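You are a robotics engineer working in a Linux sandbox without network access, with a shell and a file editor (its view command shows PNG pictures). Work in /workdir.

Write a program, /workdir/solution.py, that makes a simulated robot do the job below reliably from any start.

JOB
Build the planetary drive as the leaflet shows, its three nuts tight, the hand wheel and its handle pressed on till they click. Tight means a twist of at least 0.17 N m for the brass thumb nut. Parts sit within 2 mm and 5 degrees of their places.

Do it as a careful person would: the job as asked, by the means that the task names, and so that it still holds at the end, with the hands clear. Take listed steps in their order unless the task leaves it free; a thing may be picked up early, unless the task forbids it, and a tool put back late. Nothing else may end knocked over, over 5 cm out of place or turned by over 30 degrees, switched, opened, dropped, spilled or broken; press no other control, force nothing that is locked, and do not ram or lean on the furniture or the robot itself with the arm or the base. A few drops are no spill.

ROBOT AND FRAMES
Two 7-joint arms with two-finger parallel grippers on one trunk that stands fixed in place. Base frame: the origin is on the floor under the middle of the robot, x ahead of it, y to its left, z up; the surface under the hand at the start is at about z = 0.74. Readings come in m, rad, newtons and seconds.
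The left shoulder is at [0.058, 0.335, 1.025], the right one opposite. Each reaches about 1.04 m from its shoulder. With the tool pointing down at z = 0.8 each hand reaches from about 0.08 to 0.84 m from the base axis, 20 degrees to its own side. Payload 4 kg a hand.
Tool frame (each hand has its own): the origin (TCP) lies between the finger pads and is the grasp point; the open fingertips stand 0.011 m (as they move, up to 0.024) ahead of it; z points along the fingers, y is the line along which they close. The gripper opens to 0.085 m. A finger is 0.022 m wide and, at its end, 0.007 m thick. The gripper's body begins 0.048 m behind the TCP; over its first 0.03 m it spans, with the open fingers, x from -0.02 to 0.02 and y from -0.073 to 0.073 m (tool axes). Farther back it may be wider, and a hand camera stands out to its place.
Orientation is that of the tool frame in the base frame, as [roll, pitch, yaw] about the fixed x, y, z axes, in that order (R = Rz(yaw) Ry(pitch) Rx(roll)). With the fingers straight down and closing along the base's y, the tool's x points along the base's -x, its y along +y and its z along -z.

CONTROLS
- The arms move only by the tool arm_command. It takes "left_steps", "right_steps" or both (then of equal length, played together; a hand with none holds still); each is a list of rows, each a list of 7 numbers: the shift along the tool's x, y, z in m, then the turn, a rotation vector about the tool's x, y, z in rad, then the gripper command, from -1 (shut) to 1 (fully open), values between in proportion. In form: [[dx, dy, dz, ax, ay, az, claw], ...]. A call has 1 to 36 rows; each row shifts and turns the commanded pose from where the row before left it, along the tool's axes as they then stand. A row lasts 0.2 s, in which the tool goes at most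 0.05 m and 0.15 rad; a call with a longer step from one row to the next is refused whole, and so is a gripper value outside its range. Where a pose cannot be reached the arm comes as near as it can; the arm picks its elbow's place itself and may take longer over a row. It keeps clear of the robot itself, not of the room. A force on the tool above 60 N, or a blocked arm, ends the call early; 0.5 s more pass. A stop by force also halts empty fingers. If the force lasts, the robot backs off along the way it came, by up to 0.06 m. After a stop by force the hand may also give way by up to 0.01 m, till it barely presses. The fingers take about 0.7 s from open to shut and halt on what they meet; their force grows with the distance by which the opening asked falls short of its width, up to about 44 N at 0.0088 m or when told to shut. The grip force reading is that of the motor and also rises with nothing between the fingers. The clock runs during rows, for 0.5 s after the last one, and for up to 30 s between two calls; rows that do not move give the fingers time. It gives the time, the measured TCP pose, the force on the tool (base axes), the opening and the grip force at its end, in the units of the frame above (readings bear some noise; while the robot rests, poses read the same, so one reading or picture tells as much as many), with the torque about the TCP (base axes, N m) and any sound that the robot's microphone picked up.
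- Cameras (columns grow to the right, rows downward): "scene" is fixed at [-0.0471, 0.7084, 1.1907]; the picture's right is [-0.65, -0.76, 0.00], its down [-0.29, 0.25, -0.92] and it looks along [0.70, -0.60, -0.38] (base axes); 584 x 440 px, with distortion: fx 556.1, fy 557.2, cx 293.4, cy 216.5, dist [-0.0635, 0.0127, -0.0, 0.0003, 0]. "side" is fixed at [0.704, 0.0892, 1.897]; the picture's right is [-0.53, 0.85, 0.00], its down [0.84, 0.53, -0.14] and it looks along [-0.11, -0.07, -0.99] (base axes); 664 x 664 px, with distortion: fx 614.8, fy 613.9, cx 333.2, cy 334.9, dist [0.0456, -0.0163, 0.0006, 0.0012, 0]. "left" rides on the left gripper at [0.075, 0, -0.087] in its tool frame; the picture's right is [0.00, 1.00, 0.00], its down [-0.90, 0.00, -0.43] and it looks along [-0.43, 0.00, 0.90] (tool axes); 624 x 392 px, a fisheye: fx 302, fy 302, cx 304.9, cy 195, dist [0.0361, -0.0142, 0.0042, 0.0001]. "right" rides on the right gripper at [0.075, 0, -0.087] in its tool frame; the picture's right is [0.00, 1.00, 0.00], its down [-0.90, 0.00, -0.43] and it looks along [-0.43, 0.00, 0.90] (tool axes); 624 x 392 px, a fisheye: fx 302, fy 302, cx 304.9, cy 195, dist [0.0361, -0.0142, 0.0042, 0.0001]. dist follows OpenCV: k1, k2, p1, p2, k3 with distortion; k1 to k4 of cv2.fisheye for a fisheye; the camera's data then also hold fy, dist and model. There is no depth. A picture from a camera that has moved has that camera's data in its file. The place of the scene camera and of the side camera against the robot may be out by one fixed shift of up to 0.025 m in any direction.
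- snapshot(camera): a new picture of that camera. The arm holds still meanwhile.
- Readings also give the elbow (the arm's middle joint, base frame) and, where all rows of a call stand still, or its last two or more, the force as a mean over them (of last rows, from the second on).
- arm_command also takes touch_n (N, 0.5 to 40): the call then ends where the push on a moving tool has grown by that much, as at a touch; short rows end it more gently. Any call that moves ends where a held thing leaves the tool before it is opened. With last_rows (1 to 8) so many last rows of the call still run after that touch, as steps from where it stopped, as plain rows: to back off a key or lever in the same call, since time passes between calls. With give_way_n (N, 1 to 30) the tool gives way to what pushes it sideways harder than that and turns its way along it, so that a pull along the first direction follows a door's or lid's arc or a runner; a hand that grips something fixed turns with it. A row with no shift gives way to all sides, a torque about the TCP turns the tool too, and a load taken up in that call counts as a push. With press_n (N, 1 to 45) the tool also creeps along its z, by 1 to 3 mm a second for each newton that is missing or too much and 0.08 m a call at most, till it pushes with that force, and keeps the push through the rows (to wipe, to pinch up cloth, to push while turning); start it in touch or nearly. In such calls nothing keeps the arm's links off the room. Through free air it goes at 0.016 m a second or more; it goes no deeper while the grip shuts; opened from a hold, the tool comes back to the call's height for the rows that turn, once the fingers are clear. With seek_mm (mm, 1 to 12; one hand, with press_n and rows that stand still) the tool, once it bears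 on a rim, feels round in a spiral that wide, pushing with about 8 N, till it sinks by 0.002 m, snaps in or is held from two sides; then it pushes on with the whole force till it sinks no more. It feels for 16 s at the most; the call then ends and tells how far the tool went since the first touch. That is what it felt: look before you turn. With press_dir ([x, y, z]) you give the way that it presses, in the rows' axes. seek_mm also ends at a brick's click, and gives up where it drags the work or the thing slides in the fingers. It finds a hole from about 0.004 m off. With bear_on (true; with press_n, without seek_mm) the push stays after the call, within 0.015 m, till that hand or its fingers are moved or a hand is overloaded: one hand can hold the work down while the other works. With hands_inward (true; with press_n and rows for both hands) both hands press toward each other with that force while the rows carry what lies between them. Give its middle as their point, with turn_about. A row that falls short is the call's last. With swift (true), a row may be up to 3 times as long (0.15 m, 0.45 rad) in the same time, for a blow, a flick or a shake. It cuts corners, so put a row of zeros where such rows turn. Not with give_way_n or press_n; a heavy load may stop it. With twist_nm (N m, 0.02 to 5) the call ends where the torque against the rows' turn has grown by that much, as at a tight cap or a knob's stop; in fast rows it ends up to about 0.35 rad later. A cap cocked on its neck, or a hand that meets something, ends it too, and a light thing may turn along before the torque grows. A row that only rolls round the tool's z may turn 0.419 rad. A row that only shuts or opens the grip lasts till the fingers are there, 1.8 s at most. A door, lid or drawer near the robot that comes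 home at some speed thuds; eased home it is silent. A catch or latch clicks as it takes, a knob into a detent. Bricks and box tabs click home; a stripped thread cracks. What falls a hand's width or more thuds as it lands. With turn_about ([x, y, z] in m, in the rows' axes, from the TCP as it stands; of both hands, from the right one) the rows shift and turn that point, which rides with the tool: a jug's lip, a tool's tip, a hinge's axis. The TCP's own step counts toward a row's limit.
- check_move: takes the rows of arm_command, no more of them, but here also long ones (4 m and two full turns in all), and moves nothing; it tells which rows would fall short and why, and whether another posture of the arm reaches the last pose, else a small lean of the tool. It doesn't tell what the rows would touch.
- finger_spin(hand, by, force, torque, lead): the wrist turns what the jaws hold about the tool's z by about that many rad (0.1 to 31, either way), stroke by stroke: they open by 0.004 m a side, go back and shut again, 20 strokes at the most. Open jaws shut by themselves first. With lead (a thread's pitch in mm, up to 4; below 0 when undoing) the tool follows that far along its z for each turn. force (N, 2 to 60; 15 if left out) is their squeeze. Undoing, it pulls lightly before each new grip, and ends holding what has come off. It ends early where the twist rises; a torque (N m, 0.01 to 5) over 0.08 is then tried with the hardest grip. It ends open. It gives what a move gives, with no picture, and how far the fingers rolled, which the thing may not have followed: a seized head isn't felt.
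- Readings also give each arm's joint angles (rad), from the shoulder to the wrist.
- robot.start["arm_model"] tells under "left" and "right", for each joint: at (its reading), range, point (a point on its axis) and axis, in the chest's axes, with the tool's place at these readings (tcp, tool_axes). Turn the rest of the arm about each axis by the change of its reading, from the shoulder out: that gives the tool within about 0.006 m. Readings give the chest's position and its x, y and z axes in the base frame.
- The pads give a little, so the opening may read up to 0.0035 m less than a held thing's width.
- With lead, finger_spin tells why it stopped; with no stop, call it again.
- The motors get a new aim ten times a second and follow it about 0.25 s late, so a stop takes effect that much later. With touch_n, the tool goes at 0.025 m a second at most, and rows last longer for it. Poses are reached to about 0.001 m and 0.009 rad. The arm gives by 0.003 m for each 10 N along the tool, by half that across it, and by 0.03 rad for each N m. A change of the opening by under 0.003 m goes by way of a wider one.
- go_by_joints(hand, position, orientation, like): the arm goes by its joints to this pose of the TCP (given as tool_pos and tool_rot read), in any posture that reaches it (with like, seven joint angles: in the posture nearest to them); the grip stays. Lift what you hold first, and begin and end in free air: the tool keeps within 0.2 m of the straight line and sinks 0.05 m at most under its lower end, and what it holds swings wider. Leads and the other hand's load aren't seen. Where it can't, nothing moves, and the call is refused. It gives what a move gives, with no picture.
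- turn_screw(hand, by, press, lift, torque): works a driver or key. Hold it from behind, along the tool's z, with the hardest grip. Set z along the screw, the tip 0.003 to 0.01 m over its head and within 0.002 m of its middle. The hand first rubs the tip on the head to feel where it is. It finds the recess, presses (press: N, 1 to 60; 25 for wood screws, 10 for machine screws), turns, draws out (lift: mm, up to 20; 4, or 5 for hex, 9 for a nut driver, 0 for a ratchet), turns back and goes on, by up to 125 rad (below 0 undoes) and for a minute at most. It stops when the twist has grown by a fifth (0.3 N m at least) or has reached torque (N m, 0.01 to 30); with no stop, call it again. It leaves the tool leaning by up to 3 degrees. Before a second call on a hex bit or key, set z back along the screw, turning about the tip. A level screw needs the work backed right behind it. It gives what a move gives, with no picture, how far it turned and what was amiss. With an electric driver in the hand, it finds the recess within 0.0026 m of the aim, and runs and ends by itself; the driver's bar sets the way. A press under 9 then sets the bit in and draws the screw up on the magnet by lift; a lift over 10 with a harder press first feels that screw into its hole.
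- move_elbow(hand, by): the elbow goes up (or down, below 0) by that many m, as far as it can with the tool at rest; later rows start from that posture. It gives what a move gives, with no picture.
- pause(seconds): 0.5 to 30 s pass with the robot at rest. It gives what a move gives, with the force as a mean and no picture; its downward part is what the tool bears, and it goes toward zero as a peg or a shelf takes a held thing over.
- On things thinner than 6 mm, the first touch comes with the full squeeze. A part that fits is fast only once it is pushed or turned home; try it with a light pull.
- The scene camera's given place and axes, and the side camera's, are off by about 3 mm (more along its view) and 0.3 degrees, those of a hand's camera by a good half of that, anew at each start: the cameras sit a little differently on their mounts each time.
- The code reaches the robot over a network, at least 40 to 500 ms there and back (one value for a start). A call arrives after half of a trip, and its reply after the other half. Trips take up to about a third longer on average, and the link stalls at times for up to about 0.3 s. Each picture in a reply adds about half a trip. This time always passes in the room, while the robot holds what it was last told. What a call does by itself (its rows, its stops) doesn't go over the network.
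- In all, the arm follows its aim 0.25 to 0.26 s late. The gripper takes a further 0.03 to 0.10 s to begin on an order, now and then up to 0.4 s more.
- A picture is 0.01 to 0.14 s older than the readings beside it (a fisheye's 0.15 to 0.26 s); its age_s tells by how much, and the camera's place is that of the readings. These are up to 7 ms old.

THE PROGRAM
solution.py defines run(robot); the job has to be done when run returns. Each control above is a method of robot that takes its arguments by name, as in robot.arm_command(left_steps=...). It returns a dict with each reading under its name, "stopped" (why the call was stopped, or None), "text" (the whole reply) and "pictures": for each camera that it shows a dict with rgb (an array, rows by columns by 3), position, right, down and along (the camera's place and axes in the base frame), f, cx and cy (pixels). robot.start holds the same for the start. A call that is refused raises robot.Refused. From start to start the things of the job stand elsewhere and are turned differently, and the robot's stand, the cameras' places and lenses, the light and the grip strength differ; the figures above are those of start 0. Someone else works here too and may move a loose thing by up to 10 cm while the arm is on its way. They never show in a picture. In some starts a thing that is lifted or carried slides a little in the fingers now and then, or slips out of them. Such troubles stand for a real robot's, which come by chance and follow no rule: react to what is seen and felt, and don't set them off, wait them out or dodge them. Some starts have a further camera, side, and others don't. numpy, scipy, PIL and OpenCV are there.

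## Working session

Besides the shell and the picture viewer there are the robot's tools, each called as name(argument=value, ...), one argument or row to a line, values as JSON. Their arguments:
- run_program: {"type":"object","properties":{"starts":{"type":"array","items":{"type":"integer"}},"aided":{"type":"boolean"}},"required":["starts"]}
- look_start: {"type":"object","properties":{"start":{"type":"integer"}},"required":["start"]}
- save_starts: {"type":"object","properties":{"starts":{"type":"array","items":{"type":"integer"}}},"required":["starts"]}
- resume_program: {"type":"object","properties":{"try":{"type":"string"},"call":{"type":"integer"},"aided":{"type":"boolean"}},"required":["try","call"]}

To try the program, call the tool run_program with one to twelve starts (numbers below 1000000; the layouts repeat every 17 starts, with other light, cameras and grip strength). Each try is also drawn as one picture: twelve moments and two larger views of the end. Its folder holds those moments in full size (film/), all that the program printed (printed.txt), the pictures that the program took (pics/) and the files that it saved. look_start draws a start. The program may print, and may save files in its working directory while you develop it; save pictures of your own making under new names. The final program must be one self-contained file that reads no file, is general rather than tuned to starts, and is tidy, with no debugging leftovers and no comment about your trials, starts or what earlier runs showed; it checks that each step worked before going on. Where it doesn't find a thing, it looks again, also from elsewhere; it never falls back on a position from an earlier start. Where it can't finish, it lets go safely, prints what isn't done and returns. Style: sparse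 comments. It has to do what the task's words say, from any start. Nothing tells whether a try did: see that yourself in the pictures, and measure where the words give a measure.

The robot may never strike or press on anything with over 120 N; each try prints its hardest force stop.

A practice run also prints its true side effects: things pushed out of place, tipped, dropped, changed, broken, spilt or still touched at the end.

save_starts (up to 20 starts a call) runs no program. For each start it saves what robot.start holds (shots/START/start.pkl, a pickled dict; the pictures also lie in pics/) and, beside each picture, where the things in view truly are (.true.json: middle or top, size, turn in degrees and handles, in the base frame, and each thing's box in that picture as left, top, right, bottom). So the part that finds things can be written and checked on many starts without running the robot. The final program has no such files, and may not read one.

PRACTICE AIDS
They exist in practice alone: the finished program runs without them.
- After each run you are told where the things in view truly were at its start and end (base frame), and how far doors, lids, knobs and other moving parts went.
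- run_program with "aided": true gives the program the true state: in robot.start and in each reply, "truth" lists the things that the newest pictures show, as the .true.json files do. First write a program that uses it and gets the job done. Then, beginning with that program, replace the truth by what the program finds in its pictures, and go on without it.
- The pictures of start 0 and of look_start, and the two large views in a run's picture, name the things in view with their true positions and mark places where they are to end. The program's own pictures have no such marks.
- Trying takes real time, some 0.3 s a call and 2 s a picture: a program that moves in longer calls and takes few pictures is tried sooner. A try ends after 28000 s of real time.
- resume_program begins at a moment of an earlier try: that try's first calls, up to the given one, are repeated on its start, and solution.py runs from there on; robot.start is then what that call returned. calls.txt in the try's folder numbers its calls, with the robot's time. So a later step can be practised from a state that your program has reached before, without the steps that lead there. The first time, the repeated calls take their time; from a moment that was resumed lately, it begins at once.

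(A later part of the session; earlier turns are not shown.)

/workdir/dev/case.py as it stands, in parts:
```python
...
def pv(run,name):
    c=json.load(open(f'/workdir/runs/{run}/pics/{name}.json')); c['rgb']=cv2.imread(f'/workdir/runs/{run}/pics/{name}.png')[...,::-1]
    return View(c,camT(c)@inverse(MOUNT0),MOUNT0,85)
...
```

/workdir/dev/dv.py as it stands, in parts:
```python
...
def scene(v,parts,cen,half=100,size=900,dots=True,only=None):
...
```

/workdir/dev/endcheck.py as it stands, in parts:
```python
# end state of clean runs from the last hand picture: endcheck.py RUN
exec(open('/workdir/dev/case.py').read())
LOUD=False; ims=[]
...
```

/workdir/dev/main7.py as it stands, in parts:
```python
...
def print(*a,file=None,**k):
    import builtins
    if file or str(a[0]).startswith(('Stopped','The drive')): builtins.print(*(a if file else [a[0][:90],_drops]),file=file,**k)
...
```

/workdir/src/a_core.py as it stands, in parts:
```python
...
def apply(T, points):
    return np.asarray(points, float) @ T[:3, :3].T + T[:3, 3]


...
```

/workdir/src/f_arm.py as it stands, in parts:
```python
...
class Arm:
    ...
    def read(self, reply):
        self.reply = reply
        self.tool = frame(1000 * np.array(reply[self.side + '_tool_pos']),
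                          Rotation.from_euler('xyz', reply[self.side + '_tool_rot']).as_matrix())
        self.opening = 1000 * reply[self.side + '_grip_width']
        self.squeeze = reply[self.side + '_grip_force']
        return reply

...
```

View /tmp/a.png

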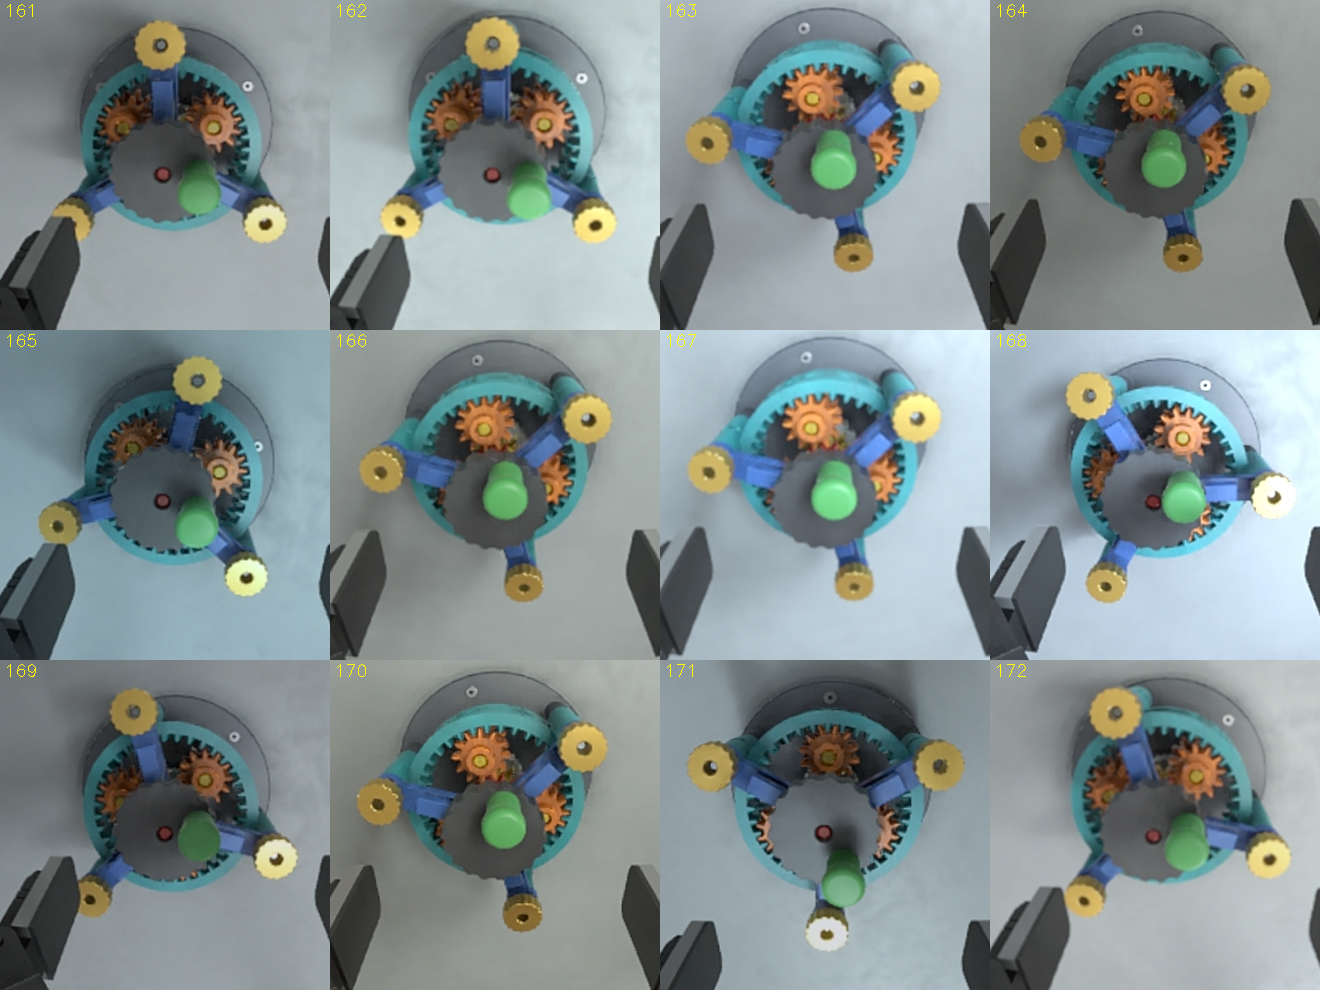

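run_program(
  starts=[173,174,175,176,177,178,179,180,181,182,183,184],
)

```text
start 173: the program ran to its end; ended at 1002 s after 575 calls; force stops 0; side effects: none; picture: runs/045_start173/film.png
truly, at the start (base frame, m): ball bearing middle [0.488, -0.233, 0.744], turned -73.0 degrees; ball bearing middle [0.691, -0.114, 0.744], turned -151.0 degrees; pulley carrier middle [0.469, 0.441, 0.758], turned -80.0 degrees; sun carrier middle [0.454, -0.147, 0.761], turned 131.0 degrees; ring gear middle [0.471, 0.241, 0.752], turned 171.0 degrees; planet gear middle [0.724, 0.037, 0.749], turned -167.0 degrees; planet gear middle [0.491, 0.02, 0.749], turned -65.0 degrees; planet gear middle [0.375, -0.3, 0.749], turned -173.0 degrees; ring gear middle [0.65, 0.177, 0.752], turned -20.0 degrees; planet gear middle [0.649, -0.294, 0.749], turned 13.0 degrees; planet gear middle [0.467, -0.331, 0.749], turned -174.0 degrees; planet gear middle [0.59, -0.374, 0.749], turned -106.0 degrees; sun gear middle [0.711, -0.188, 0.765], turned -26.0 degrees; bearing bridge middle [0.892, 0.294, 0.746], turned -37.0 degrees; brass thumb nut middle [0.571, -0.319, 0.747], turned 46.0 degrees; brass thumb nut middle [0.706, -0.306, 0.747], turned -36.0 degrees
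truly, at the end (base frame, m): ball bearing middle [0.616, -0.01, 0.827], turned -75.0 degrees; ball bearing middle [0.615, -0.01, 0.753], turned -151.0 degrees; pulley carrier middle [0.607, -0.01, 0.769], turned -89.0 degrees; sun carrier middle [0.619, -0.003, 0.791], turned 150.0 degrees; ring gear middle [0.611, -0.017, 0.783], turned 150.0 degrees; planet gear middle [0.585, -0.01, 0.779], turned -167.0 degrees; planet gear middle [0.63, 0.017, 0.779], turned -106.0 degrees; planet gear middle [0.585, -0.01, 0.804], turned 163.0 degrees; ring gear middle [0.61, -0.002, 0.808], turned 30.0 degrees; planet gear middle [0.63, 0.016, 0.804], turned 47.0 degrees; planet gear middle [0.63, -0.036, 0.804], turned 164.0 degrees; planet gear middle [0.63, -0.035, 0.779], turned -16.0 degrees; sun gear middle [0.616, -0.01, 0.82], turned -61.0 degrees; bearing bridge middle [0.608, 0.003, 0.827], turned 30.0 degrees; brass thumb nut middle [0.584, 0.044, 0.835], turned 70.0 degrees; brass thumb nut middle [0.677, -0.01, 0.835], turned -53.0 degrees
The drive is built.

start 174: the program ran to its end; ended at 1187 s after 741 calls; force stops 0; side effects: none; picture: runs/045_start174/film.png
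truly, at the start (base frame, m): ball bearing middle [0.362, -0.08, 0.744], turned -177.0 degrees; ball bearing middle [0.411, -0.202, 0.744], turned 69.0 degrees; pulley carrier middle [0.47, 0.373, 0.758], turned 141.0 degrees; sun carrier middle [0.682, -0.037, 0.761], turned 88.0 degrees; ring gear middle [0.463, 0.222, 0.752], turned -42.0 degrees; planet gear middle [0.588, -0.078, 0.749], turned -110.0 degrees; planet gear middle [0.733, 0.14, 0.749], turned -113.0 degrees; planet gear middle [0.606, -0.233, 0.749], turned -71.0 degrees; ring gear middle [0.669, 0.295, 0.752], turned -95.0 degrees; planet gear middle [0.428, 0.06, 0.749], turned 149.0 degrees; planet gear middle [0.6, -0.015, 0.749], turned -72.0 degrees; planet gear middle [0.759, -0.131, 0.749], turned -164.0 degrees; sun gear middle [0.587, -0.171, 0.765], turned 177.0 degrees; bearing bridge middle [0.689, 0.461, 0.746], turned -170.0 degrees; brass thumb nut middle [0.673, -0.149, 0.747], turned -166.0 degrees; brass thumb nut middle [0.474, -0.357, 0.747], turned 169.0 degrees
truly, at the end (base frame, m): ball bearing middle [0.615, 0.09, 0.827], turned 172.0 degrees; ball bearing middle [0.615, 0.091, 0.753], turned 68.0 degrees; pulley carrier middle [0.619, 0.097, 0.769], turned 146.0 degrees; sun carrier middle [0.62, 0.096, 0.791], turned 136.0 degrees; ring gear middle [0.624, 0.091, 0.808], turned -90.0 degrees; planet gear middle [0.585, 0.093, 0.779], turned -158.0 degrees; planet gear middle [0.632, 0.116, 0.779], turned 141.0 degrees; planet gear middle [0.586, 0.098, 0.804], turned 103.0 degrees; ring gear middle [0.623, 0.09, 0.783], turned -90.0 degrees; planet gear middle [0.628, 0.064, 0.779], turned 138.0 degrees; planet gear middle [0.636, 0.112, 0.804], turned 15.0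 degrees; planet gear middle [0.623, 0.062, 0.804], turned -165.0 degrees; sun gear middle [0.615, 0.09, 0.82], turned 149.0 degrees; bearing bridge middle [0.607, 0.076, 0.827], turned 150.0 degrees; brass thumb nut middle [0.584, 0.144, 0.835], turned -173.0 degrees; brass thumb nut middle [0.584, 0.037, 0.835], turned -167.0 degrees
handle: the handle does not go into its place
handle: the handle is not where it was
The drive is built.

start 175: the program ran to its end; ended at 1001 s after 545 calls; force stops 0; side effects: none; picture: runs/045_start175/film.png
truly, at the start (base frame, m): ball bearing middle [0.568, -0.121, 0.744], turned -93.0 degrees; ball bearing middle [0.412, -0.041, 0.744], turned -52.0 degrees; pulley carrier middle [0.407, 0.164, 0.758], turned 31.0 degrees; sun carrier middle [0.423, -0.257, 0.761], turned -152.0 degrees; ring gear middle [0.757, 0.362, 0.752], turned -1.0 degrees; planet gear middle [0.557, 0.158, 0.749], turned 178.0 degrees; planet gear middle [0.499, 0.069, 0.749], turned 104.0 degrees; planet gear middle [0.594, -0.397, 0.749], turned 25.0 degrees; ring gear middle [0.727, 0.163, 0.752], turned 83.0 degrees; planet gear middle [0.736, -0.045, 0.749], turned -28.0 degrees; planet gear middle [0.476, -0.096, 0.749], turned 134.0 degrees; planet gear middle [0.738, -0.165, 0.749], turned -59.0 degrees; sun gear middle [0.59, -0.313, 0.765], turned 14.0 degrees; bearing bridge middle [0.574, 0.34, 0.746], turned 33.0 degrees; brass thumb nut middle [0.792, -0.096, 0.747], turned 75.0 degrees; brass thumb nut middle [0.718, -0.307, 0.747], turned 78.0 degrees
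truly, at the end (base frame, m): ball bearing middle [0.615, -0.01, 0.827], turned -90.0 degrees; ball bearing middle [0.615, -0.009, 0.753], turned -51.0 degrees; pulley carrier middle [0.619, -0.016, 0.769], turned 29.0 degrees; sun carrier middle [0.608, -0.01, 0.791], turned -91.0 degrees; ring gear middle [0.611, -0.002, 0.808], turned 30.0 degrees; planet gear middle [0.631, 0.016, 0.779], turned 166.0 degrees; planet gear middle [0.63, -0.036, 0.779], turned 106.0 degrees; planet gear middle [0.585, -0.01, 0.804], turned -16.0 degrees; ring gear middle [0.611, -0.002, 0.783], turned 30.0 degrees; planet gear middle [0.63, -0.036, 0.804], turned -14.0 degrees; planet gear middle [0.585, -0.009, 0.779], turned 75.0 degrees; planet gear middle [0.63, 0.016, 0.804], turned -45.0 degrees; sun gear middle [0.615, -0.01, 0.82], turned 29.0 degrees; bearing bridge middle [0.607, 0.004, 0.827], turned 30.0 degrees; brass thumb nut middle [0.584, -0.063, 0.835], turned 53.0 degrees; brass thumb nut middle [0.677, -0.01, 0.835], turned 105.0 degrees
nut: the nut is not where it was
The drive is built.

start 176: the program ran to its end; ended at 1237 s after 645 calls; force stops 0; side effects: none; picture: runs/045_start176/film.png
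truly, at the start (base frame, m): ball bearing middle [0.429, -0.006, 0.744], turned -155.0 degrees; ball bearing middle [0.944, -0.108, 0.744], turned 54.0 degrees; pulley carrier middle [0.433, 0.336, 0.758], turned 92.0 degrees; sun carrier middle [0.706, -0.3, 0.761], turned 160.0 degrees; ring gear middle [0.384, 0.134, 0.752], turned -74.0 degrees; planet gear middle [0.663, -0.035, 0.749], turned -77.0 degrees; planet gear middle [0.585, -0.231, 0.749], turned 159.0 degrees; planet gear middle [0.615, -0.339, 0.749], turned -117.0 degrees; ring gear middle [0.659, 0.286, 0.752], turned 82.0 degrees; planet gear middle [0.55, -0.105, 0.749], turned 135.0 degrees; planet gear middle [0.713, -0.145, 0.749], turned 104.0 degrees; planet gear middle [0.712, -0.2, 0.749], turned -89.0 degrees; sun gear middle [0.742, -0.057, 0.765], turned -51.0 degrees; bearing bridge middle [0.773, 0.504, 0.746], turned -50.0 degrees; brass thumb nut middle [0.38, -0.085, 0.747], turned 89.0 degrees; brass thumb nut middle [0.785, 0.009, 0.747], turned 134.0 degrees
truly, at the end (base frame, m): ball bearing middle [0.615, 0.14, 0.753], turned -125.0 degrees; ball bearing middle [0.616, 0.14, 0.827], turned 31.0 degrees; pulley carrier middle [0.619, 0.134, 0.769], turned 31.0 degrees; sun carrier middle [0.619, 0.147, 0.791], turned 150.0 degrees; ring gear middle [0.624, 0.14, 0.783], turned -90.0 degrees; planet gear middle [0.585, 0.14, 0.779], turned -104.0 degrees; planet gear middle [0.63, 0.167, 0.804], turned -135.0 degrees; planet gear middle [0.63, 0.115, 0.804], turned -45.0 degrees; ring gear middle [0.611, 0.147, 0.808], turned 30.0 degrees; planet gear middle [0.63, 0.167, 0.779], turned 133.0 degrees; planet gear middle [0.63, 0.115, 0.779], turned -168.0 degrees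; planet gear middle [0.585, 0.141, 0.804], turned -73.0 degrees; sun gear middle [0.615, 0.141, 0.82], turned -90.0 degrees; bearing bridge middle [0.631, 0.14, 0.827], turned -90.0 degrees; brass thumb nut middle [0.677, 0.14, 0.835], turned 67.0 degrees; brass thumb nut middle [0.584, 0.086, 0.835], turned 114.0 degrees
The drive is built.

start 177: the program ran to its end; ended at 1321 s after 770 calls; force stops 0; side effects: none; picture: runs/045_start177/film.png
truly, at the start (base frame, m): ball bearing middle [0.586, -0.054, 0.744], turned 90.0 degrees; ball bearing middle [0.931, -0.174, 0.744], turned 14.0 degrees; pulley carrier middle [0.615, 0.471, 0.758], turned -165.0 degrees; sun carrier middle [0.482, 0.052, 0.761], turned 18.0 degrees; ring gear middle [0.529, 0.227, 0.752], turned 128.0 degrees; planet gear middle [0.725, 0.12, 0.749], turned 170.0 degrees; planet gear middle [0.673, -0.066, 0.749], turned 172.0 degrees; planet gear middle [0.6, -0.181, 0.749], turned -67.0 degrees; ring gear middle [0.701, 0.292, 0.752], turned -91.0 degrees; planet gear middle [0.532, -0.153, 0.749], turned 7.0 degrees; planet gear middle [0.853, -0.344, 0.749], turned 31.0 degrees; planet gear middle [0.673, -0.004, 0.749], turned 15.0 degrees; sun gear middle [0.549, -0.314, 0.765], turned 66.0 degrees; bearing bridge middle [0.798, 0.449, 0.746], turned 159.0 degrees; brass thumb nut middle [0.72, 0.069, 0.747], turned -115.0 degrees; brass thumb nut middle [0.74, 0.02, 0.747], turned -170.0 degrees
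truly, at the end (base frame, m): ball bearing middle [0.615, 0.091, 0.827], turned -17.0 degrees; pulley carrier middle [0.619, 0.097, 0.769], turned 151.0 degrees; sun carrier middle [0.619, 0.084, 0.791], turned 31.0 degrees; ring gear middle [0.611, 0.083, 0.808], turned 150.0 degrees; planet gear middle [0.63, 0.064, 0.779], turned 161.0 degrees; planet gear middle [0.63, 0.117, 0.804], turned -106.0 degrees; planet gear middle [0.585, 0.09, 0.804], turned -15.0 degrees; ring gear middle [0.623, 0.09, 0.783], turned -90.0 degrees; planet gear middle [0.63, 0.116, 0.779], turned 13.0 degrees; planet gear middle [0.63, 0.065, 0.804], turned 105.0 degrees; planet gear middle [0.585, 0.09, 0.779], turned -76.0 degrees; sun gear middle [0.615, 0.091, 0.82], turned -1.0 degrees; bearing bridge middle [0.607, 0.077, 0.827], turned 150.0 degrees; brass thumb nut middle [0.677, 0.09, 0.835], turned -41.0 degrees; brass thumb nut middle [0.584, 0.036, 0.835], turned 166.0 degrees; brass thumb nut middle [0.584, 0.144, 0.835], turned 152.0 degrees
planet: the planet does not mesh
nut: the left hand was stopped: stopped in row 7 (left hand): the held thing left the tool; the commanded pose is now the measured one
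The drive is built.

start 178: the program ran to its end; ended at 1159 s after 621 calls; force stops 0; side effects: none; picture: runs/045_start178/film.png
truly, at the start (base frame, m): ball bearing middle [0.584, -0.333, 0.744], turned 16.0 degrees; ball bearing middle [0.574, -0.069, 0.744], turned -28.0 degrees; pulley carrier middle [0.611, 0.496, 0.758], turned 173.0 degrees; sun carrier middle [0.795, 0.051, 0.761], turned 167.0 degrees; ring gear middle [0.586, 0.323, 0.752], turned 22.0 degrees; planet gear middle [0.764, -0.145, 0.749], turned 136.0 degrees; planet gear middle [0.46, -0.035, 0.749], turned -169.0 degrees; planet gear middle [0.915, -0.235, 0.749], turned 58.0 degrees; ring gear middle [0.772, 0.356, 0.752], turned 73.0 degrees; planet gear middle [0.425, -0.183, 0.749], turned 59.0 degrees; planet gear middle [0.848, 0.234, 0.749], turned -159.0 degrees; planet gear middle [0.771, -0.041, 0.749], turned 120.0 degrees; sun gear middle [0.659, -0.284, 0.765], turned 158.0 degrees; bearing bridge middle [0.841, 0.52, 0.746], turned -172.0 degrees; brass thumb nut middle [0.452, -0.118, 0.747], turned -3.0 degrees; brass thumb nut middle [0.564, 0.07, 0.747], turned 153.0 degrees
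truly, at the end (base frame, m): ball bearing middle [0.666, 0.14, 0.827], turned 108.0 degrees; ball bearing middle [0.665, 0.14, 0.753], turned -45.0 degrees; pulley carrier middle [0.669, 0.146, 0.769], turned 150.0 degrees; sun carrier middle [0.669, 0.146, 0.791], turned 150.0 degrees; ring gear middle [0.661, 0.147, 0.783], turned 30.0 degrees; planet gear middle [0.68, 0.166, 0.804], turned -163.0 degrees; planet gear middle [0.68, 0.166, 0.779], turned 105.0 degrees; planet gear middle [0.68, 0.114, 0.804], turned 105.0 degrees; ring gear middle [0.661, 0.147, 0.808], turned 30.0 degrees; planet gear middle [0.636, 0.14, 0.779], turned 15.0 degrees; planet gear middle [0.635, 0.14, 0.804], turned 136.0 degrees; planet gear middle [0.68, 0.114, 0.779], turned 134.0 degrees; sun gear middle [0.665, 0.14, 0.82], turned 179.0 degrees; bearing bridge middle [0.658, 0.126, 0.827], turned 150.0 degrees; brass thumb nut middle [0.727, 0.14, 0.835], turned -23.0 degrees; brass thumb nut middle [0.634, 0.194, 0.835], turned 128.0 degrees
The drive is built.

start 179: the program ran to its end; ended at 1171 s after 556 calls; force stops 0; side effects: none; picture: runs/045_start179/film.png
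truly, at the start (base frame, m): ball bearing middle [0.769, -0.14, 0.744], turned -74.0 degrees; ball bearing middle [0.604, -0.252, 0.744], turned -77.0 degrees; pulley carrier middle [0.502, 0.489, 0.758], turned -51.0 degrees; sun carrier middle [0.638, -0.061, 0.761], turned -41.0 degrees; ring gear middle [0.419, 0.229, 0.752], turned 32.0 degrees; planet gear middle [0.478, 0.08, 0.749], turned -120.0 degrees; planet gear middle [0.673, -0.382, 0.749], turned -69.0 degrees; planet gear middle [0.573, -0.157, 0.749], turned -18.0 degrees; ring gear middle [0.691, 0.295, 0.752], turned 105.0 degrees; planet gear middle [0.751, -0.079, 0.749], turned 53.0 degrees; planet gear middle [0.76, -0.015, 0.749], turned 103.0 degrees; planet gear middle [0.721, -0.203, 0.749], turned -152.0 degrees; sun gear middle [0.516, -0.014, 0.765], turned -86.0 degrees; bearing bridge middle [0.755, 0.493, 0.746], turned -68.0 degrees; brass thumb nut middle [0.663, -0.167, 0.747], turned 4.0 degrees; brass thumb nut middle [0.422, 0.065, 0.747], turned -10.0 degrees
truly, at the end (base frame, m): ball bearing middle [0.615, 0.09, 0.827], turned -76.0 degrees; ball bearing middle [0.615, 0.09, 0.753], turned -77.0 degrees; pulley carrier middle [0.607, 0.09, 0.769], turned -90.0 degrees; sun carrier middle [0.608, 0.09, 0.791], turned -90.0 degrees; ring gear middle [0.611, 0.097, 0.783], turned 30.0 degrees; planet gear middle [0.585, 0.091, 0.779], turned -134.0 degrees; planet gear middle [0.63, 0.116, 0.804], turned -47.0 degrees; planet gear middle [0.63, 0.116, 0.779], turned -45.0 degrees; ring gear middle [0.611, 0.083, 0.808], turned 150.0 degrees; planet gear middle [0.585, 0.09, 0.804], turned 132.0 degrees; planet gear middle [0.63, 0.064, 0.804], turned 72.0 degrees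; planet gear middle [0.63, 0.064, 0.779], turned -134.0 degrees; sun gear middle [0.615, 0.09, 0.82], turned -55.0 degrees; bearing bridge middle [0.63, 0.09, 0.827], turned -90.0 degrees; brass thumb nut middle [0.584, 0.037, 0.835], turned 24.0 degrees; brass thumb nut middle [0.677, 0.09, 0.835], turned -32.0 degrees
The drive is built.

start 180: the program ran to its end; ended at 1081 s after 583 calls; force stops 0; side effects: none; picture: runs/045_start180/film.png
truly, at the start (base frame, m): ball bearing middle [0.522, -0.008, 0.744], turned 99.0 degrees; ball bearing middle [0.576, -0.297, 0.744], turned 95.0 degrees; pulley carrier middle [0.552, 0.234, 0.758], turned 75.0 degrees; sun carrier middle [0.654, -0.096, 0.761], turned 1.0 degrees; ring gear middle [0.463, 0.407, 0.752], turned -93.0 degrees; planet gear middle [0.467, -0.048, 0.749], turned -79.0 degrees; planet gear middle [0.763, -0.03, 0.749], turned 37.0 degrees; planet gear middle [0.971, -0.217, 0.749], turned -173.0 degrees; ring gear middle [0.73, 0.248, 0.752], turned 153.0 degrees; planet gear middle [0.458, 0.013, 0.749], turned -170.0 degrees; planet gear middle [0.465, 0.146, 0.749], turned 20.0 degrees; planet gear middle [0.534, -0.133, 0.749], turned 62.0 degrees; sun gear middle [0.606, -0.222, 0.765], turned 38.0 degrees; bearing bridge middle [0.722, 0.466, 0.746], turned -3.0 degrees; brass thumb nut middle [0.737, -0.343, 0.747], turned -1.0 degrees; brass thumb nut middle [0.663, -0.181, 0.747], turned 144.0 degrees
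truly, at the end (base frame, m): ball bearing middle [0.615, 0.09, 0.827], turned 100.0 degrees; pulley carrier middle [0.618, 0.084, 0.769], turned 29.0 degrees; sun carrier middle [0.619, 0.084, 0.791], turned 29.0 degrees; ring gear middle [0.623, 0.09, 0.783], turned -90.0 degrees; planet gear middle [0.585, 0.091, 0.779], turned -133.0 degrees; planet gear middle [0.585, 0.091, 0.804], turned -45.0 degrees; planet gear middle [0.63, 0.064, 0.804], turned -164.0 degrees; ring gear middle [0.611, 0.083, 0.808], turned 150.0 degrees; planet gear middle [0.63, 0.116, 0.779], turned 107.0 degrees; planet gear middle [0.63, 0.116, 0.804], turned 15.0 degrees; planet gear middle [0.629, 0.064, 0.779], turned 16.0 degrees; sun gear middle [0.615, 0.09, 0.82], turned 59.0 degrees; bearing bridge middle [0.608, 0.104, 0.827], turned 30.0 degrees; brass thumb nut middle [0.584, 0.037, 0.835], turned 26.0 degrees; brass thumb nut middle [0.677, 0.09, 0.835], turned 130.0 degrees; brass thumb nut middle [0.584, 0.144, 0.835], turned 102.0 degrees
sun carrier: the sun carrier is not where it was
The drive is built.

start 181: the program ran to its end; ended at 1158 s after 670 calls; force stops 0; side effects: none; picture: runs/045_start181/film.png
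truly, at the start (base frame, m): ball bearing middle [0.616, -0.226, 0.744], turned 104.0 degrees; ball bearing middle [0.567, 0.016, 0.744], turned -140.0 degrees; pulley carrier middle [0.422, 0.417, 0.758], turned 163.0 degrees; sun carrier middle [0.77, -0.294, 0.761], turned -103.0 degrees; ring gear middle [0.397, 0.12, 0.752], turned 20.0 degrees; planet gear middle [0.545, -0.163, 0.749], turned 176.0 degrees; planet gear middle [0.605, -0.372, 0.749], turned -54.0 degrees; planet gear middle [0.53, -0.256, 0.749], turned 164.0 degrees; ring gear middle [0.678, 0.29, 0.752], turned 161.0 degrees; planet gear middle [0.74, 0.078, 0.749], turned 60.0 degrees; planet gear middle [0.457, -0.22, 0.749], turned -76.0 degrees; planet gear middle [0.425, -0.016, 0.749], turned -86.0 degrees; sun gear middle [0.722, -0.17, 0.765], turned -115.0 degrees; bearing bridge middle [0.583, 0.488, 0.746], turned 175.0 degrees; brass thumb nut middle [0.521, -0.036, 0.747], turned 175.0 degrees; brass thumb nut middle [0.787, -0.208, 0.747], turned 45.0 degrees
truly, at the end (base frame, m): ball bearing middle [0.615, 0.09, 0.753], turned 106.0 degrees; ball bearing middle [0.616, 0.09, 0.827], turned -132.0 degrees; pulley carrier middle [0.619, 0.096, 0.769], turned 151.0 degrees; sun carrier middle [0.608, 0.09, 0.791], turned -90.0 degrees; ring gear middle [0.611, 0.097, 0.783], turned 30.0 degrees; planet gear middle [0.63, 0.116, 0.779], turned -15.0 degrees; planet gear middle [0.586, 0.09, 0.804], turned -45.0 degrees; planet gear middle [0.63, 0.064, 0.804], turned -107.0 degrees; ring gear middle [0.611, 0.082, 0.808], turned 150.0 degrees; planet gear middle [0.631, 0.116, 0.804], turned 78.0 degrees; planet gear middle [0.63, 0.064, 0.779], turned -108.0 degrees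; planet gear middle [0.585, 0.089, 0.779], turned -136.0 degrees; sun gear middle [0.616, 0.09, 0.82], turned -152.0 degrees; bearing bridge middle [0.608, 0.076, 0.827], turned 150.0 degrees; brass thumb nut middle [0.677, 0.09, 0.835], turned 154.0 degrees; brass thumb nut middle [0.584, 0.036, 0.835], turned 21.0 degrees
planet: the planet is not where it was
planet: the planet does not mesh
The drive is built.

start 182: the program ran to its end; ended at 1064 s after 560 calls; force stops 0; side effects: none; picture: runs/045_start182/film.png
truly, at the start (base frame, m): ball bearing middle [0.794, -0.361, 0.744], turned -141.0 degrees; ball bearing middle [0.615, -0.208, 0.744], turned 67.0 degrees; pulley carrier middle [0.387, 0.431, 0.758], turned 154.0 degrees; sun carrier middle [0.623, -0.074, 0.761], turned 93.0 degrees; ring gear middle [0.535, 0.225, 0.752], turned 86.0 degrees; planet gear middle [0.781, -0.113, 0.749], turned 128.0 degrees; planet gear middle [0.391, -0.117, 0.749], turned 3.0 degrees; planet gear middle [0.463, 0.02, 0.749], turned -157.0 degrees; ring gear middle [0.724, 0.232, 0.752], turned 55.0 degrees; planet gear middle [0.756, 0.062, 0.749], turned -24.0 degrees; planet gear middle [0.463, 0.105, 0.749], turned -93.0 degrees; planet gear middle [0.77, -0.26, 0.749], turned -176.0 degrees; sun gear middle [0.538, -0.131, 0.765], turned -142.0 degrees; bearing bridge middle [0.617, 0.431, 0.746], turned -2.0 degrees; brass thumb nut middle [0.559, -0.22, 0.747], turned -19.0 degrees; brass thumb nut middle [0.529, -0.023, 0.747], turned -122.0 degrees
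truly, at the end (base frame, m): ball bearing middle [0.615, 0.04, 0.827], turned -149.0 degrees; ball bearing middle [0.615, 0.04, 0.753], turned 64.0 degrees; pulley carrier middle [0.619, 0.047, 0.769], turned 151.0 degrees; sun carrier middle [0.619, 0.034, 0.791], turned 30.0 degrees; ring gear middle [0.611, 0.047, 0.808], turned 30.0 degrees; planet gear middle [0.63, 0.014, 0.804], turned -165.0 degrees; planet gear middle [0.63, 0.014, 0.779], turned -46.0 degrees; planet gear middle [0.63, 0.066, 0.779], turned 167.0 degrees; ring gear middle [0.611, 0.048, 0.783], turned 30.0 degrees; planet gear middle [0.631, 0.066, 0.804], turned -43.0 degrees; planet gear middle [0.585, 0.04, 0.779], turned -138.0 degrees; planet gear middle [0.586, 0.04, 0.804], turned -165.0 degrees; sun gear middle [0.615, 0.04, 0.82], turned 177.0 degrees; bearing bridge middle [0.607, 0.054, 0.827], turned 30.0 degrees; brass thumb nut middle [0.677, 0.04, 0.835], turned 22.0 degrees; brass thumb nut middle [0.584, 0.094, 0.835], turned -142.0 degrees
The drive is built.

start 183: the program ran to its end; ended at 1027 s after 586 calls; force stops 0; side effects: none; picture: runs/045_start183/film.png
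truly, at the start (base frame, m): ball bearing middle [0.495, -0.151, 0.744], turned -14.0 degrees; ball bearing middle [0.628, -0.134, 0.744], turned -114.0 degrees; pulley carrier middle [0.541, 0.385, 0.758], turned 97.0 degrees; sun carrier middle [0.731, -0.205, 0.761], turned 117.0 degrees; ring gear middle [0.549, 0.245, 0.752], turned -34.0 degrees; planet gear middle [0.496, -0.024, 0.749], turned -80.0 degrees; planet gear middle [0.71, -0.105, 0.749], turned -99.0 degrees; planet gear middle [0.719, -0.461, 0.749], turned -7.0 degrees; ring gear middle [0.723, 0.192, 0.752], turned -96.0 degrees; planet gear middle [0.679, 0.081, 0.749], turned -55.0 degrees; planet gear middle [0.611, -0.246, 0.749], turned -85.0 degrees; planet gear middle [0.578, -0.454, 0.749], turned -16.0 degrees; sun gear middle [0.72, -0.292, 0.765], turned -6.0 degrees; bearing bridge middle [0.852, 0.398, 0.746], turned 75.0 degrees; brass thumb nut middle [0.591, -0.181, 0.747], turned 84.0 degrees; brass thumb nut middle [0.722, -0.042, 0.747], turned -33.0 degrees
truly, at the end (base frame, m): ball bearing middle [0.615, -0.01, 0.827], turned -13.0 degrees; ball bearing middle [0.615, -0.01, 0.753], turned -116.0 degrees; pulley carrier middle [0.619, -0.017, 0.769], turned 29.0 degrees; sun carrier middle [0.619, -0.004, 0.791], turned 150.0 degrees; ring gear middle [0.624, -0.01, 0.808], turned -90.0 degrees; planet gear middle [0.63, 0.016, 0.779], turned -133.0 degrees; planet gear middle [0.63, 0.016, 0.804], turned -134.0 degrees; planet gear middle [0.63, -0.036, 0.779], turned 17.0 degrees; ring gear middle [0.624, -0.01, 0.783], turned -90.0 degrees; planet gear middle [0.585, -0.01, 0.779], turned -75.0 degrees; planet gear middle [0.585, -0.01, 0.804], turned -165.0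 degrees; planet gear middle [0.63, -0.036, 0.804], turned 76.0 degrees; sun gear middle [0.615, -0.01, 0.82], turned -1.0 degrees; bearing bridge middle [0.608, 0.004, 0.827], turned 30.0 degrees; brass thumb nut middle [0.677, -0.01, 0.835], turned 68.0 degrees; brass thumb nut middle [0.584, 0.044, 0.835], turned -37.0 degrees
planet: the planet is not where it was
The drive is built.

start 184: the program ran to its end; ended at 1118 s after 659 calls; force stops 0; side effects: none; picture: runs/045_start184/film.png
truly, at the start (base frame, m): ball bearing middle [0.458, -0.113, 0.744], turned -45.0 degrees; ball bearing middle [0.671, -0.114, 0.744], turned -48.0 degrees; pulley carrier middle [0.543, 0.412, 0.758], turned 90.0 degrees; sun carrier middle [0.49, 0.059, 0.761], turned -21.0 degrees; ring gear middle [0.56, 0.199, 0.752], turned -8.0 degrees; planet gear middle [0.758, -0.251, 0.749], turned 132.0 degrees; planet gear middle [0.399, -0.156, 0.749], turned -157.0 degrees; planet gear middle [0.601, -0.366, 0.749], turned -132.0 degrees; ring gear middle [0.759, 0.199, 0.752], turned 19.0 degrees; planet gear middle [0.743, -0.184, 0.749], turned -17.0 degrees; planet gear middle [0.805, -0.005, 0.749], turned 65.0 degrees; planet gear middle [0.957, -0.285, 0.749], turned -134.0 degrees; sun gear middle [0.659, -0.445, 0.765], turned 10.0 degrees; bearing bridge middle [0.808, 0.375, 0.746], turned 0.0 degrees; brass thumb nut middle [0.847, -0.231, 0.747], turned -166.0 degrees; brass thumb nut middle [0.742, 0.065, 0.747], turned 12.0 degrees
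truly, at the end (base frame, m): ball bearing middle [0.665, -0.01, 0.753], turned -47.0 degrees; ball bearing middle [0.665, -0.01, 0.827], turned -51.0 degrees; pulley carrier middle [0.669, -0.016, 0.769], turned 32.0 degrees; sun carrier middle [0.658, -0.01, 0.791], turned -90.0 degrees; ring gear middle [0.661, -0.002, 0.808], turned 30.0 degrees; planet gear middle [0.681, -0.036, 0.779], turned -134.0 degrees; planet gear middle [0.68, 0.017, 0.779], turned 164.0 degrees; planet gear middle [0.635, -0.01, 0.779], turned -137.0 degrees; ring gear middle [0.662, -0.003, 0.783], turned 30.0 degrees; planet gear middle [0.68, 0.016, 0.804], turned 18.0 degrees; planet gear middle [0.635, -0.01, 0.804], turned 47.0 degrees; planet gear middle [0.68, -0.036, 0.804], turned -102.0 degrees; sun gear middle [0.665, -0.01, 0.82], turned -34.0 degrees; bearing bridge middle [0.657, 0.003, 0.827], turned 30.0 degrees; brass thumb nut middle [0.634, -0.063, 0.835], turned 177.0 degrees; brass thumb nut middle [0.634, 0.044, 0.835], turned -6.0 degrees
The drive is built.
```

```bash
cd /workdir; python dev/endcheck.py 045; cp /tmp/a.png /tmp/b.png; ls runs/045_start174/pics | tail -64 | grep png | tr '\n' ' '; grep -n "" runs/045_start174/calls.txt | sed -n '600,741p' | cut -d: -f2 | awk '{printf "%s:%s:%s ", $1,$2,substr($4,1,4)}'
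```

```text
045_start173 wheel [-0.2  0.3 -0.7] yaw 0.2 (0.56) handle [ 0.2 -0.2  1. ] (0.56)
045_start174 wheel [ 0.3  0.6 -1. ] yaw -1.7 (0.40) handle [-0.1 -1.9 -1.2] (0.19)
045_start175 wheel [ 0.4 -0.5 -0.6] yaw -0.5 (0.49) handle [-0.1 -0.9  1. ] (0.61)
045_start176 wheel [-0.5  1.4 -2.4] yaw -0.6 (0.47) handle [-0.4  0.   0.7] (0.58)
045_start177 wheel [ 0.6  0.1 -0.3] yaw 0.2 (0.48) handle [ 1.2 -0.5  1.5] (0.49)
045_start178 wheel [ 0.6 -0.   1.1] yaw 0.5 (0.53) handle [ 0.5 -0.   1.2] (0.53)
045_start179 wheel [-0.7  0.5 -3.6] yaw 0.4 (0.55) handle [ 0.1  0.3 -1.8] (0.50)
045_start180 wheel [-0.5 -0.1 -0.6] yaw -0.8 (0.50) handle [-0.9 -0.4  0.5] (0.64)
045_start181 wheel [ 0.2  0.  -0.3] yaw 0.3 (0.46) handle [ 0.3 -0.2  0.9] (0.61)
045_start182 wheel [ 1.1 -0.3  2.9] yaw 0.6 (0.39) handle [ 0.7 -0.3  2. ] (0.47)
045_start183 wheel [-0.5 -0.3 -0.9] yaw 0.0 (0.47) handle [-0.6 -0.8  1.1] (0.64)
045_start184 wheel [-0.2 -0.5 -2.1] yaw 1.5 (0.55) handle [ 0.6 -0.3 -1. ] (0.60)
637_right.png 646_right.png 654_right.png 663_right.png 670_right.png 681_right.png 692_right.png 703_right.png 716_right.png 718_right.png 720_right.png 722_right.png 724_right.png 727_right.png 729_right.png 731_right.png 733_right.png 736_right.png 738_right.png 740_right.png 742_right.png 760_right.png 762_right.png 764_right.png 766_right.png 769_right.png 771_right.png 773_right.png 775_right.png 777_right.png 784_right.png 796_right.png 600:1009.9:arm_ 601:1010.0:snap 602:1010.9:arm_ 603:1011.6:arm_ 604:1012.4:arm_ 605:1013.2:arm_ 606:1015.2:arm_ 607:1016.2:arm_ 608:1017.1:arm_ 609:1019.1:arm_ 610:1019.2:snap 611:1020.0:arm_ 612:1020.8:arm_ 613:1022.5:arm_ 614:1023.3:arm_ 615:1024.0:arm_ 616:1026.0:arm_ 617:1026.1:snap 618:1026.9:arm_ 619:1027.7:arm_ 620:1028.5:arm_ 621:1029.2:arm_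 622:1030.0:arm_ 623:1030.8:arm_ 624:1032.5:arm_ 625:1033.2:arm_ 626:1034.0:arm_ 627:1036.0:arm_ 628:1036.0:snap 629:1037.0:arm_ 630:1037.8:arm_ 631:1038.6:arm_ 632:1039.3:arm_ 633:1040.1:arm_ 634:1040.9:arm_ 635:1042.6:arm_ 636:1043.5:arm_ 637:1044.2:arm_ 638:1046.2:arm_ 639:1046.3:snap 640:1047.2:arm_ 641:1047.9:arm_ 642:1048.7:arm_ 643:1049.5:arm_ 644:1050.2:arm_ 645:1051.0:arm_ 646:1052.7:arm_ 647:1053.5:arm_ 648:1054.2:arm_ 649:1056.2:arm_ 650:1056.3:snap 651:1057.1:arm_ 652:1058.8:arm_ 653:1059.6:arm_ 654:1060.3:arm_ 655:1061.5:arm_ 656:1061.5:chec 657:1064.3:arm_ 658:1065.4:arm_ 659:1066.3:arm_ 660:1067.3:arm_ 661:1069.7:arm_ 662:1069.8:snap 663:1073.0:arm_ 664:1073.1:snap 665:1076.7:arm_ 666:1076.8:snap 667:1080.0:arm_ 668:1080.1:snap 669:1083.1:arm_ 670:1083.2:snap 671:1084.4:arm_ 672:1086.0:arm_ 673:1086.0:snap 674:1089.3:arm_ 675:1089.3:snap 676:1092.6:arm_ 677:1092.7:snap 678:1095.9:arm_ 679:1096.0:snap 680:1099.8:arm_ 681:1101.0:arm_ 682:1101.0:snap 683:1104.7:arm_ 684:1104.7:snap 685:1108.4:arm_ 686:1108.4:snap 687:1111.7:arm_ 688:1111.7:snap 689:1114.5:chec 690:1114.9:chec 691:1115.0:chec 692:1117.5:arm_ 693:1118.5:arm_ 694:1119.2:arm_ 695:1120.0:arm_ 696:1121.6:arm_ 697:1122.6:arm_ 698:1123.7:arm_ 699:1123.8:chec 700:1127.6:arm_ 701:1128.6:arm_ 702:1129.6:arm_ 703:1130.5:arm_ 704:1134.7:arm_ 705:1134.8:snap 706:1138.0:arm_ 707:1138.1:snap 708:1141.3:arm_ 709:1141.4:snap 710:1144.7:arm_ 711:1144.7:snap 712:1148.1:arm_ 713:1149.3:arm_ 714:1149.4:snap 715:1153.0:arm_ 716:1153.1:snap 717:1156.3:arm_ 718:1156.4:snap 719:1159.6:arm_ 720:1159.7:snap 721:1163.7:arm_ 722:1163.8:snap 723:1164.9:arm_ 724:1165.6:arm_ 725:1166.8:arm_ 726:1167.8:arm_ 727:1168.8:arm_ 728:1171.5:arm_ 729:1171.6:snap 730:1172.5:arm_ 731:1173.4:arm_ 732:1174.2:arm_ 733:1174.9:arm_ 734:1175.7:arm_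 735:1177.7:arm_ 736:1178.6:arm_ 737:1179.6:arm_ 738:1180.8:arm_ 739:1182.7:arm_ 740:1182.8:snap 741:1187.3:arm_ 
```

View /tmp/b.png

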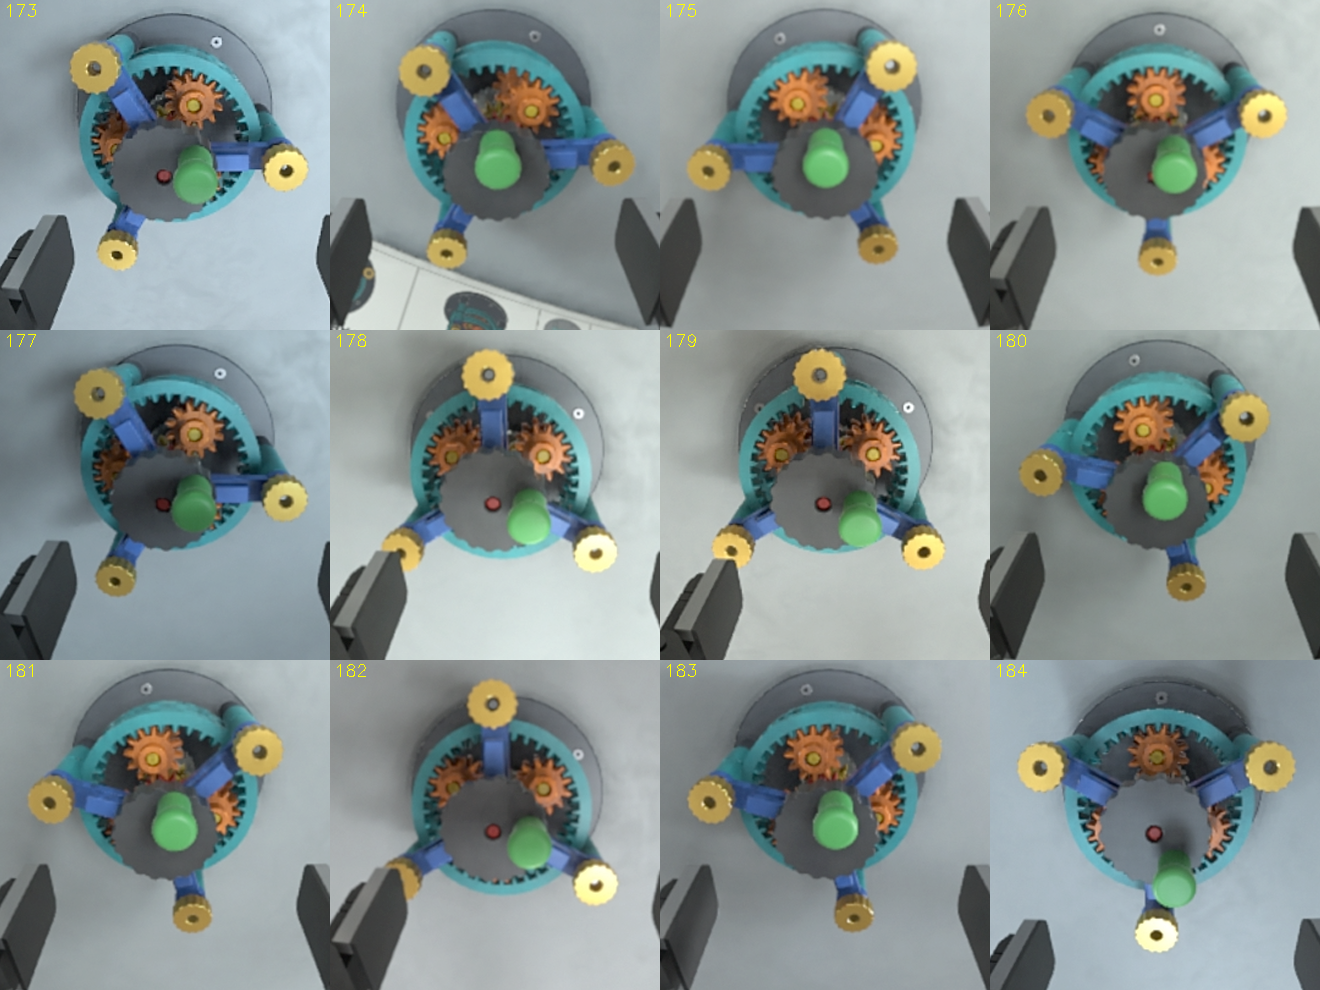

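```bash
cd /workdir; cat > /tmp/a.py <<'E'
exec(open('/workdir/dev/case.py').read())
D='045_start174'
names=[p.split('/')[-1][:-5] for p in sorted(glob.glob(f'runs/{D}/pics/*.json'),key=lambda p:int(p.split('/')[-1].split('_')[0]))]
names=names[-38:-22]+names[-2:]+names[-21:-19]
ims=[]
for n in names:
    v=pv(D,n); c=apply(v.tool,[0,0,30]); im=scene(v,[],c,105,300,False); cv2.putText(im,n+f' {np.round(v.tool[:3,3]).astype(int)}',(4,16),0,0.5,(255,255,0),1); ims.append(im)
    print(n,np.round(v.tool[:3,3],1),np.round(v.tool[:3,2],3))
Image.fromarray(np.vstack([np.hstack(ims[i:i+5]) for i in range(0,20,5)])).save('/tmp/a.png')
E
python /tmp/a.py
```

```text
549_right [583.6  37.9 898.5] [ 0.002  0.006 -1.   ]
603_left [584.   35.8 899.4] [ 0.001  0.005 -1.   ]
607_right [ 713.4 -319.3  794.1] [ 0.004  0.005 -1.   ]
616_right [614.5  91.7 879. ] [ 0.004 -0.001 -1.   ]
625_right [616.2  89.7 910.2] [ 0.003 -0.001 -1.   ]
628_right [ 819.8 -232.   804.5] [ 0.152 -0.035 -0.988]
637_right [616.4  74.2 913.4] [ 0.15  -0.023 -0.988]
646_right [617.3  74.6 912.7] [ 0.152 -0.026 -0.988]
654_right [618.4  72.9 910.3] [ 0.159 -0.023 -0.987]
663_right [616.6  76.  911.4] [ 0.157 -0.028 -0.987]
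670_right [617.6  72.7 911. ] [ 0.157 -0.028 -0.987]
681_right [618.2  74.4 911.6] [ 0.161 -0.028 -0.987]
692_right [616.4  75.  913.5] [ 0.161 -0.028 -0.986]
703_right [617.5  71.9 911.2] [ 0.159 -0.025 -0.987]
716_right [616.2  67.3 909.4] [ 0.001 -0.002 -1.   ]
718_right [618.5  68.5 910.7] [ 0.004 -0.002 -1.   ]
784_right [601.1  81.1 910.7] [-0.002 -0.004 -1.   ]
796_right [600.2  80.  918.4] [-0.004  0.001 -1.   ]
722_right [619.2  68.9 909.9] [-0.     0.002 -1.   ]
724_right [454.6 101.1 806.6] [-0.  0. -1.]
```

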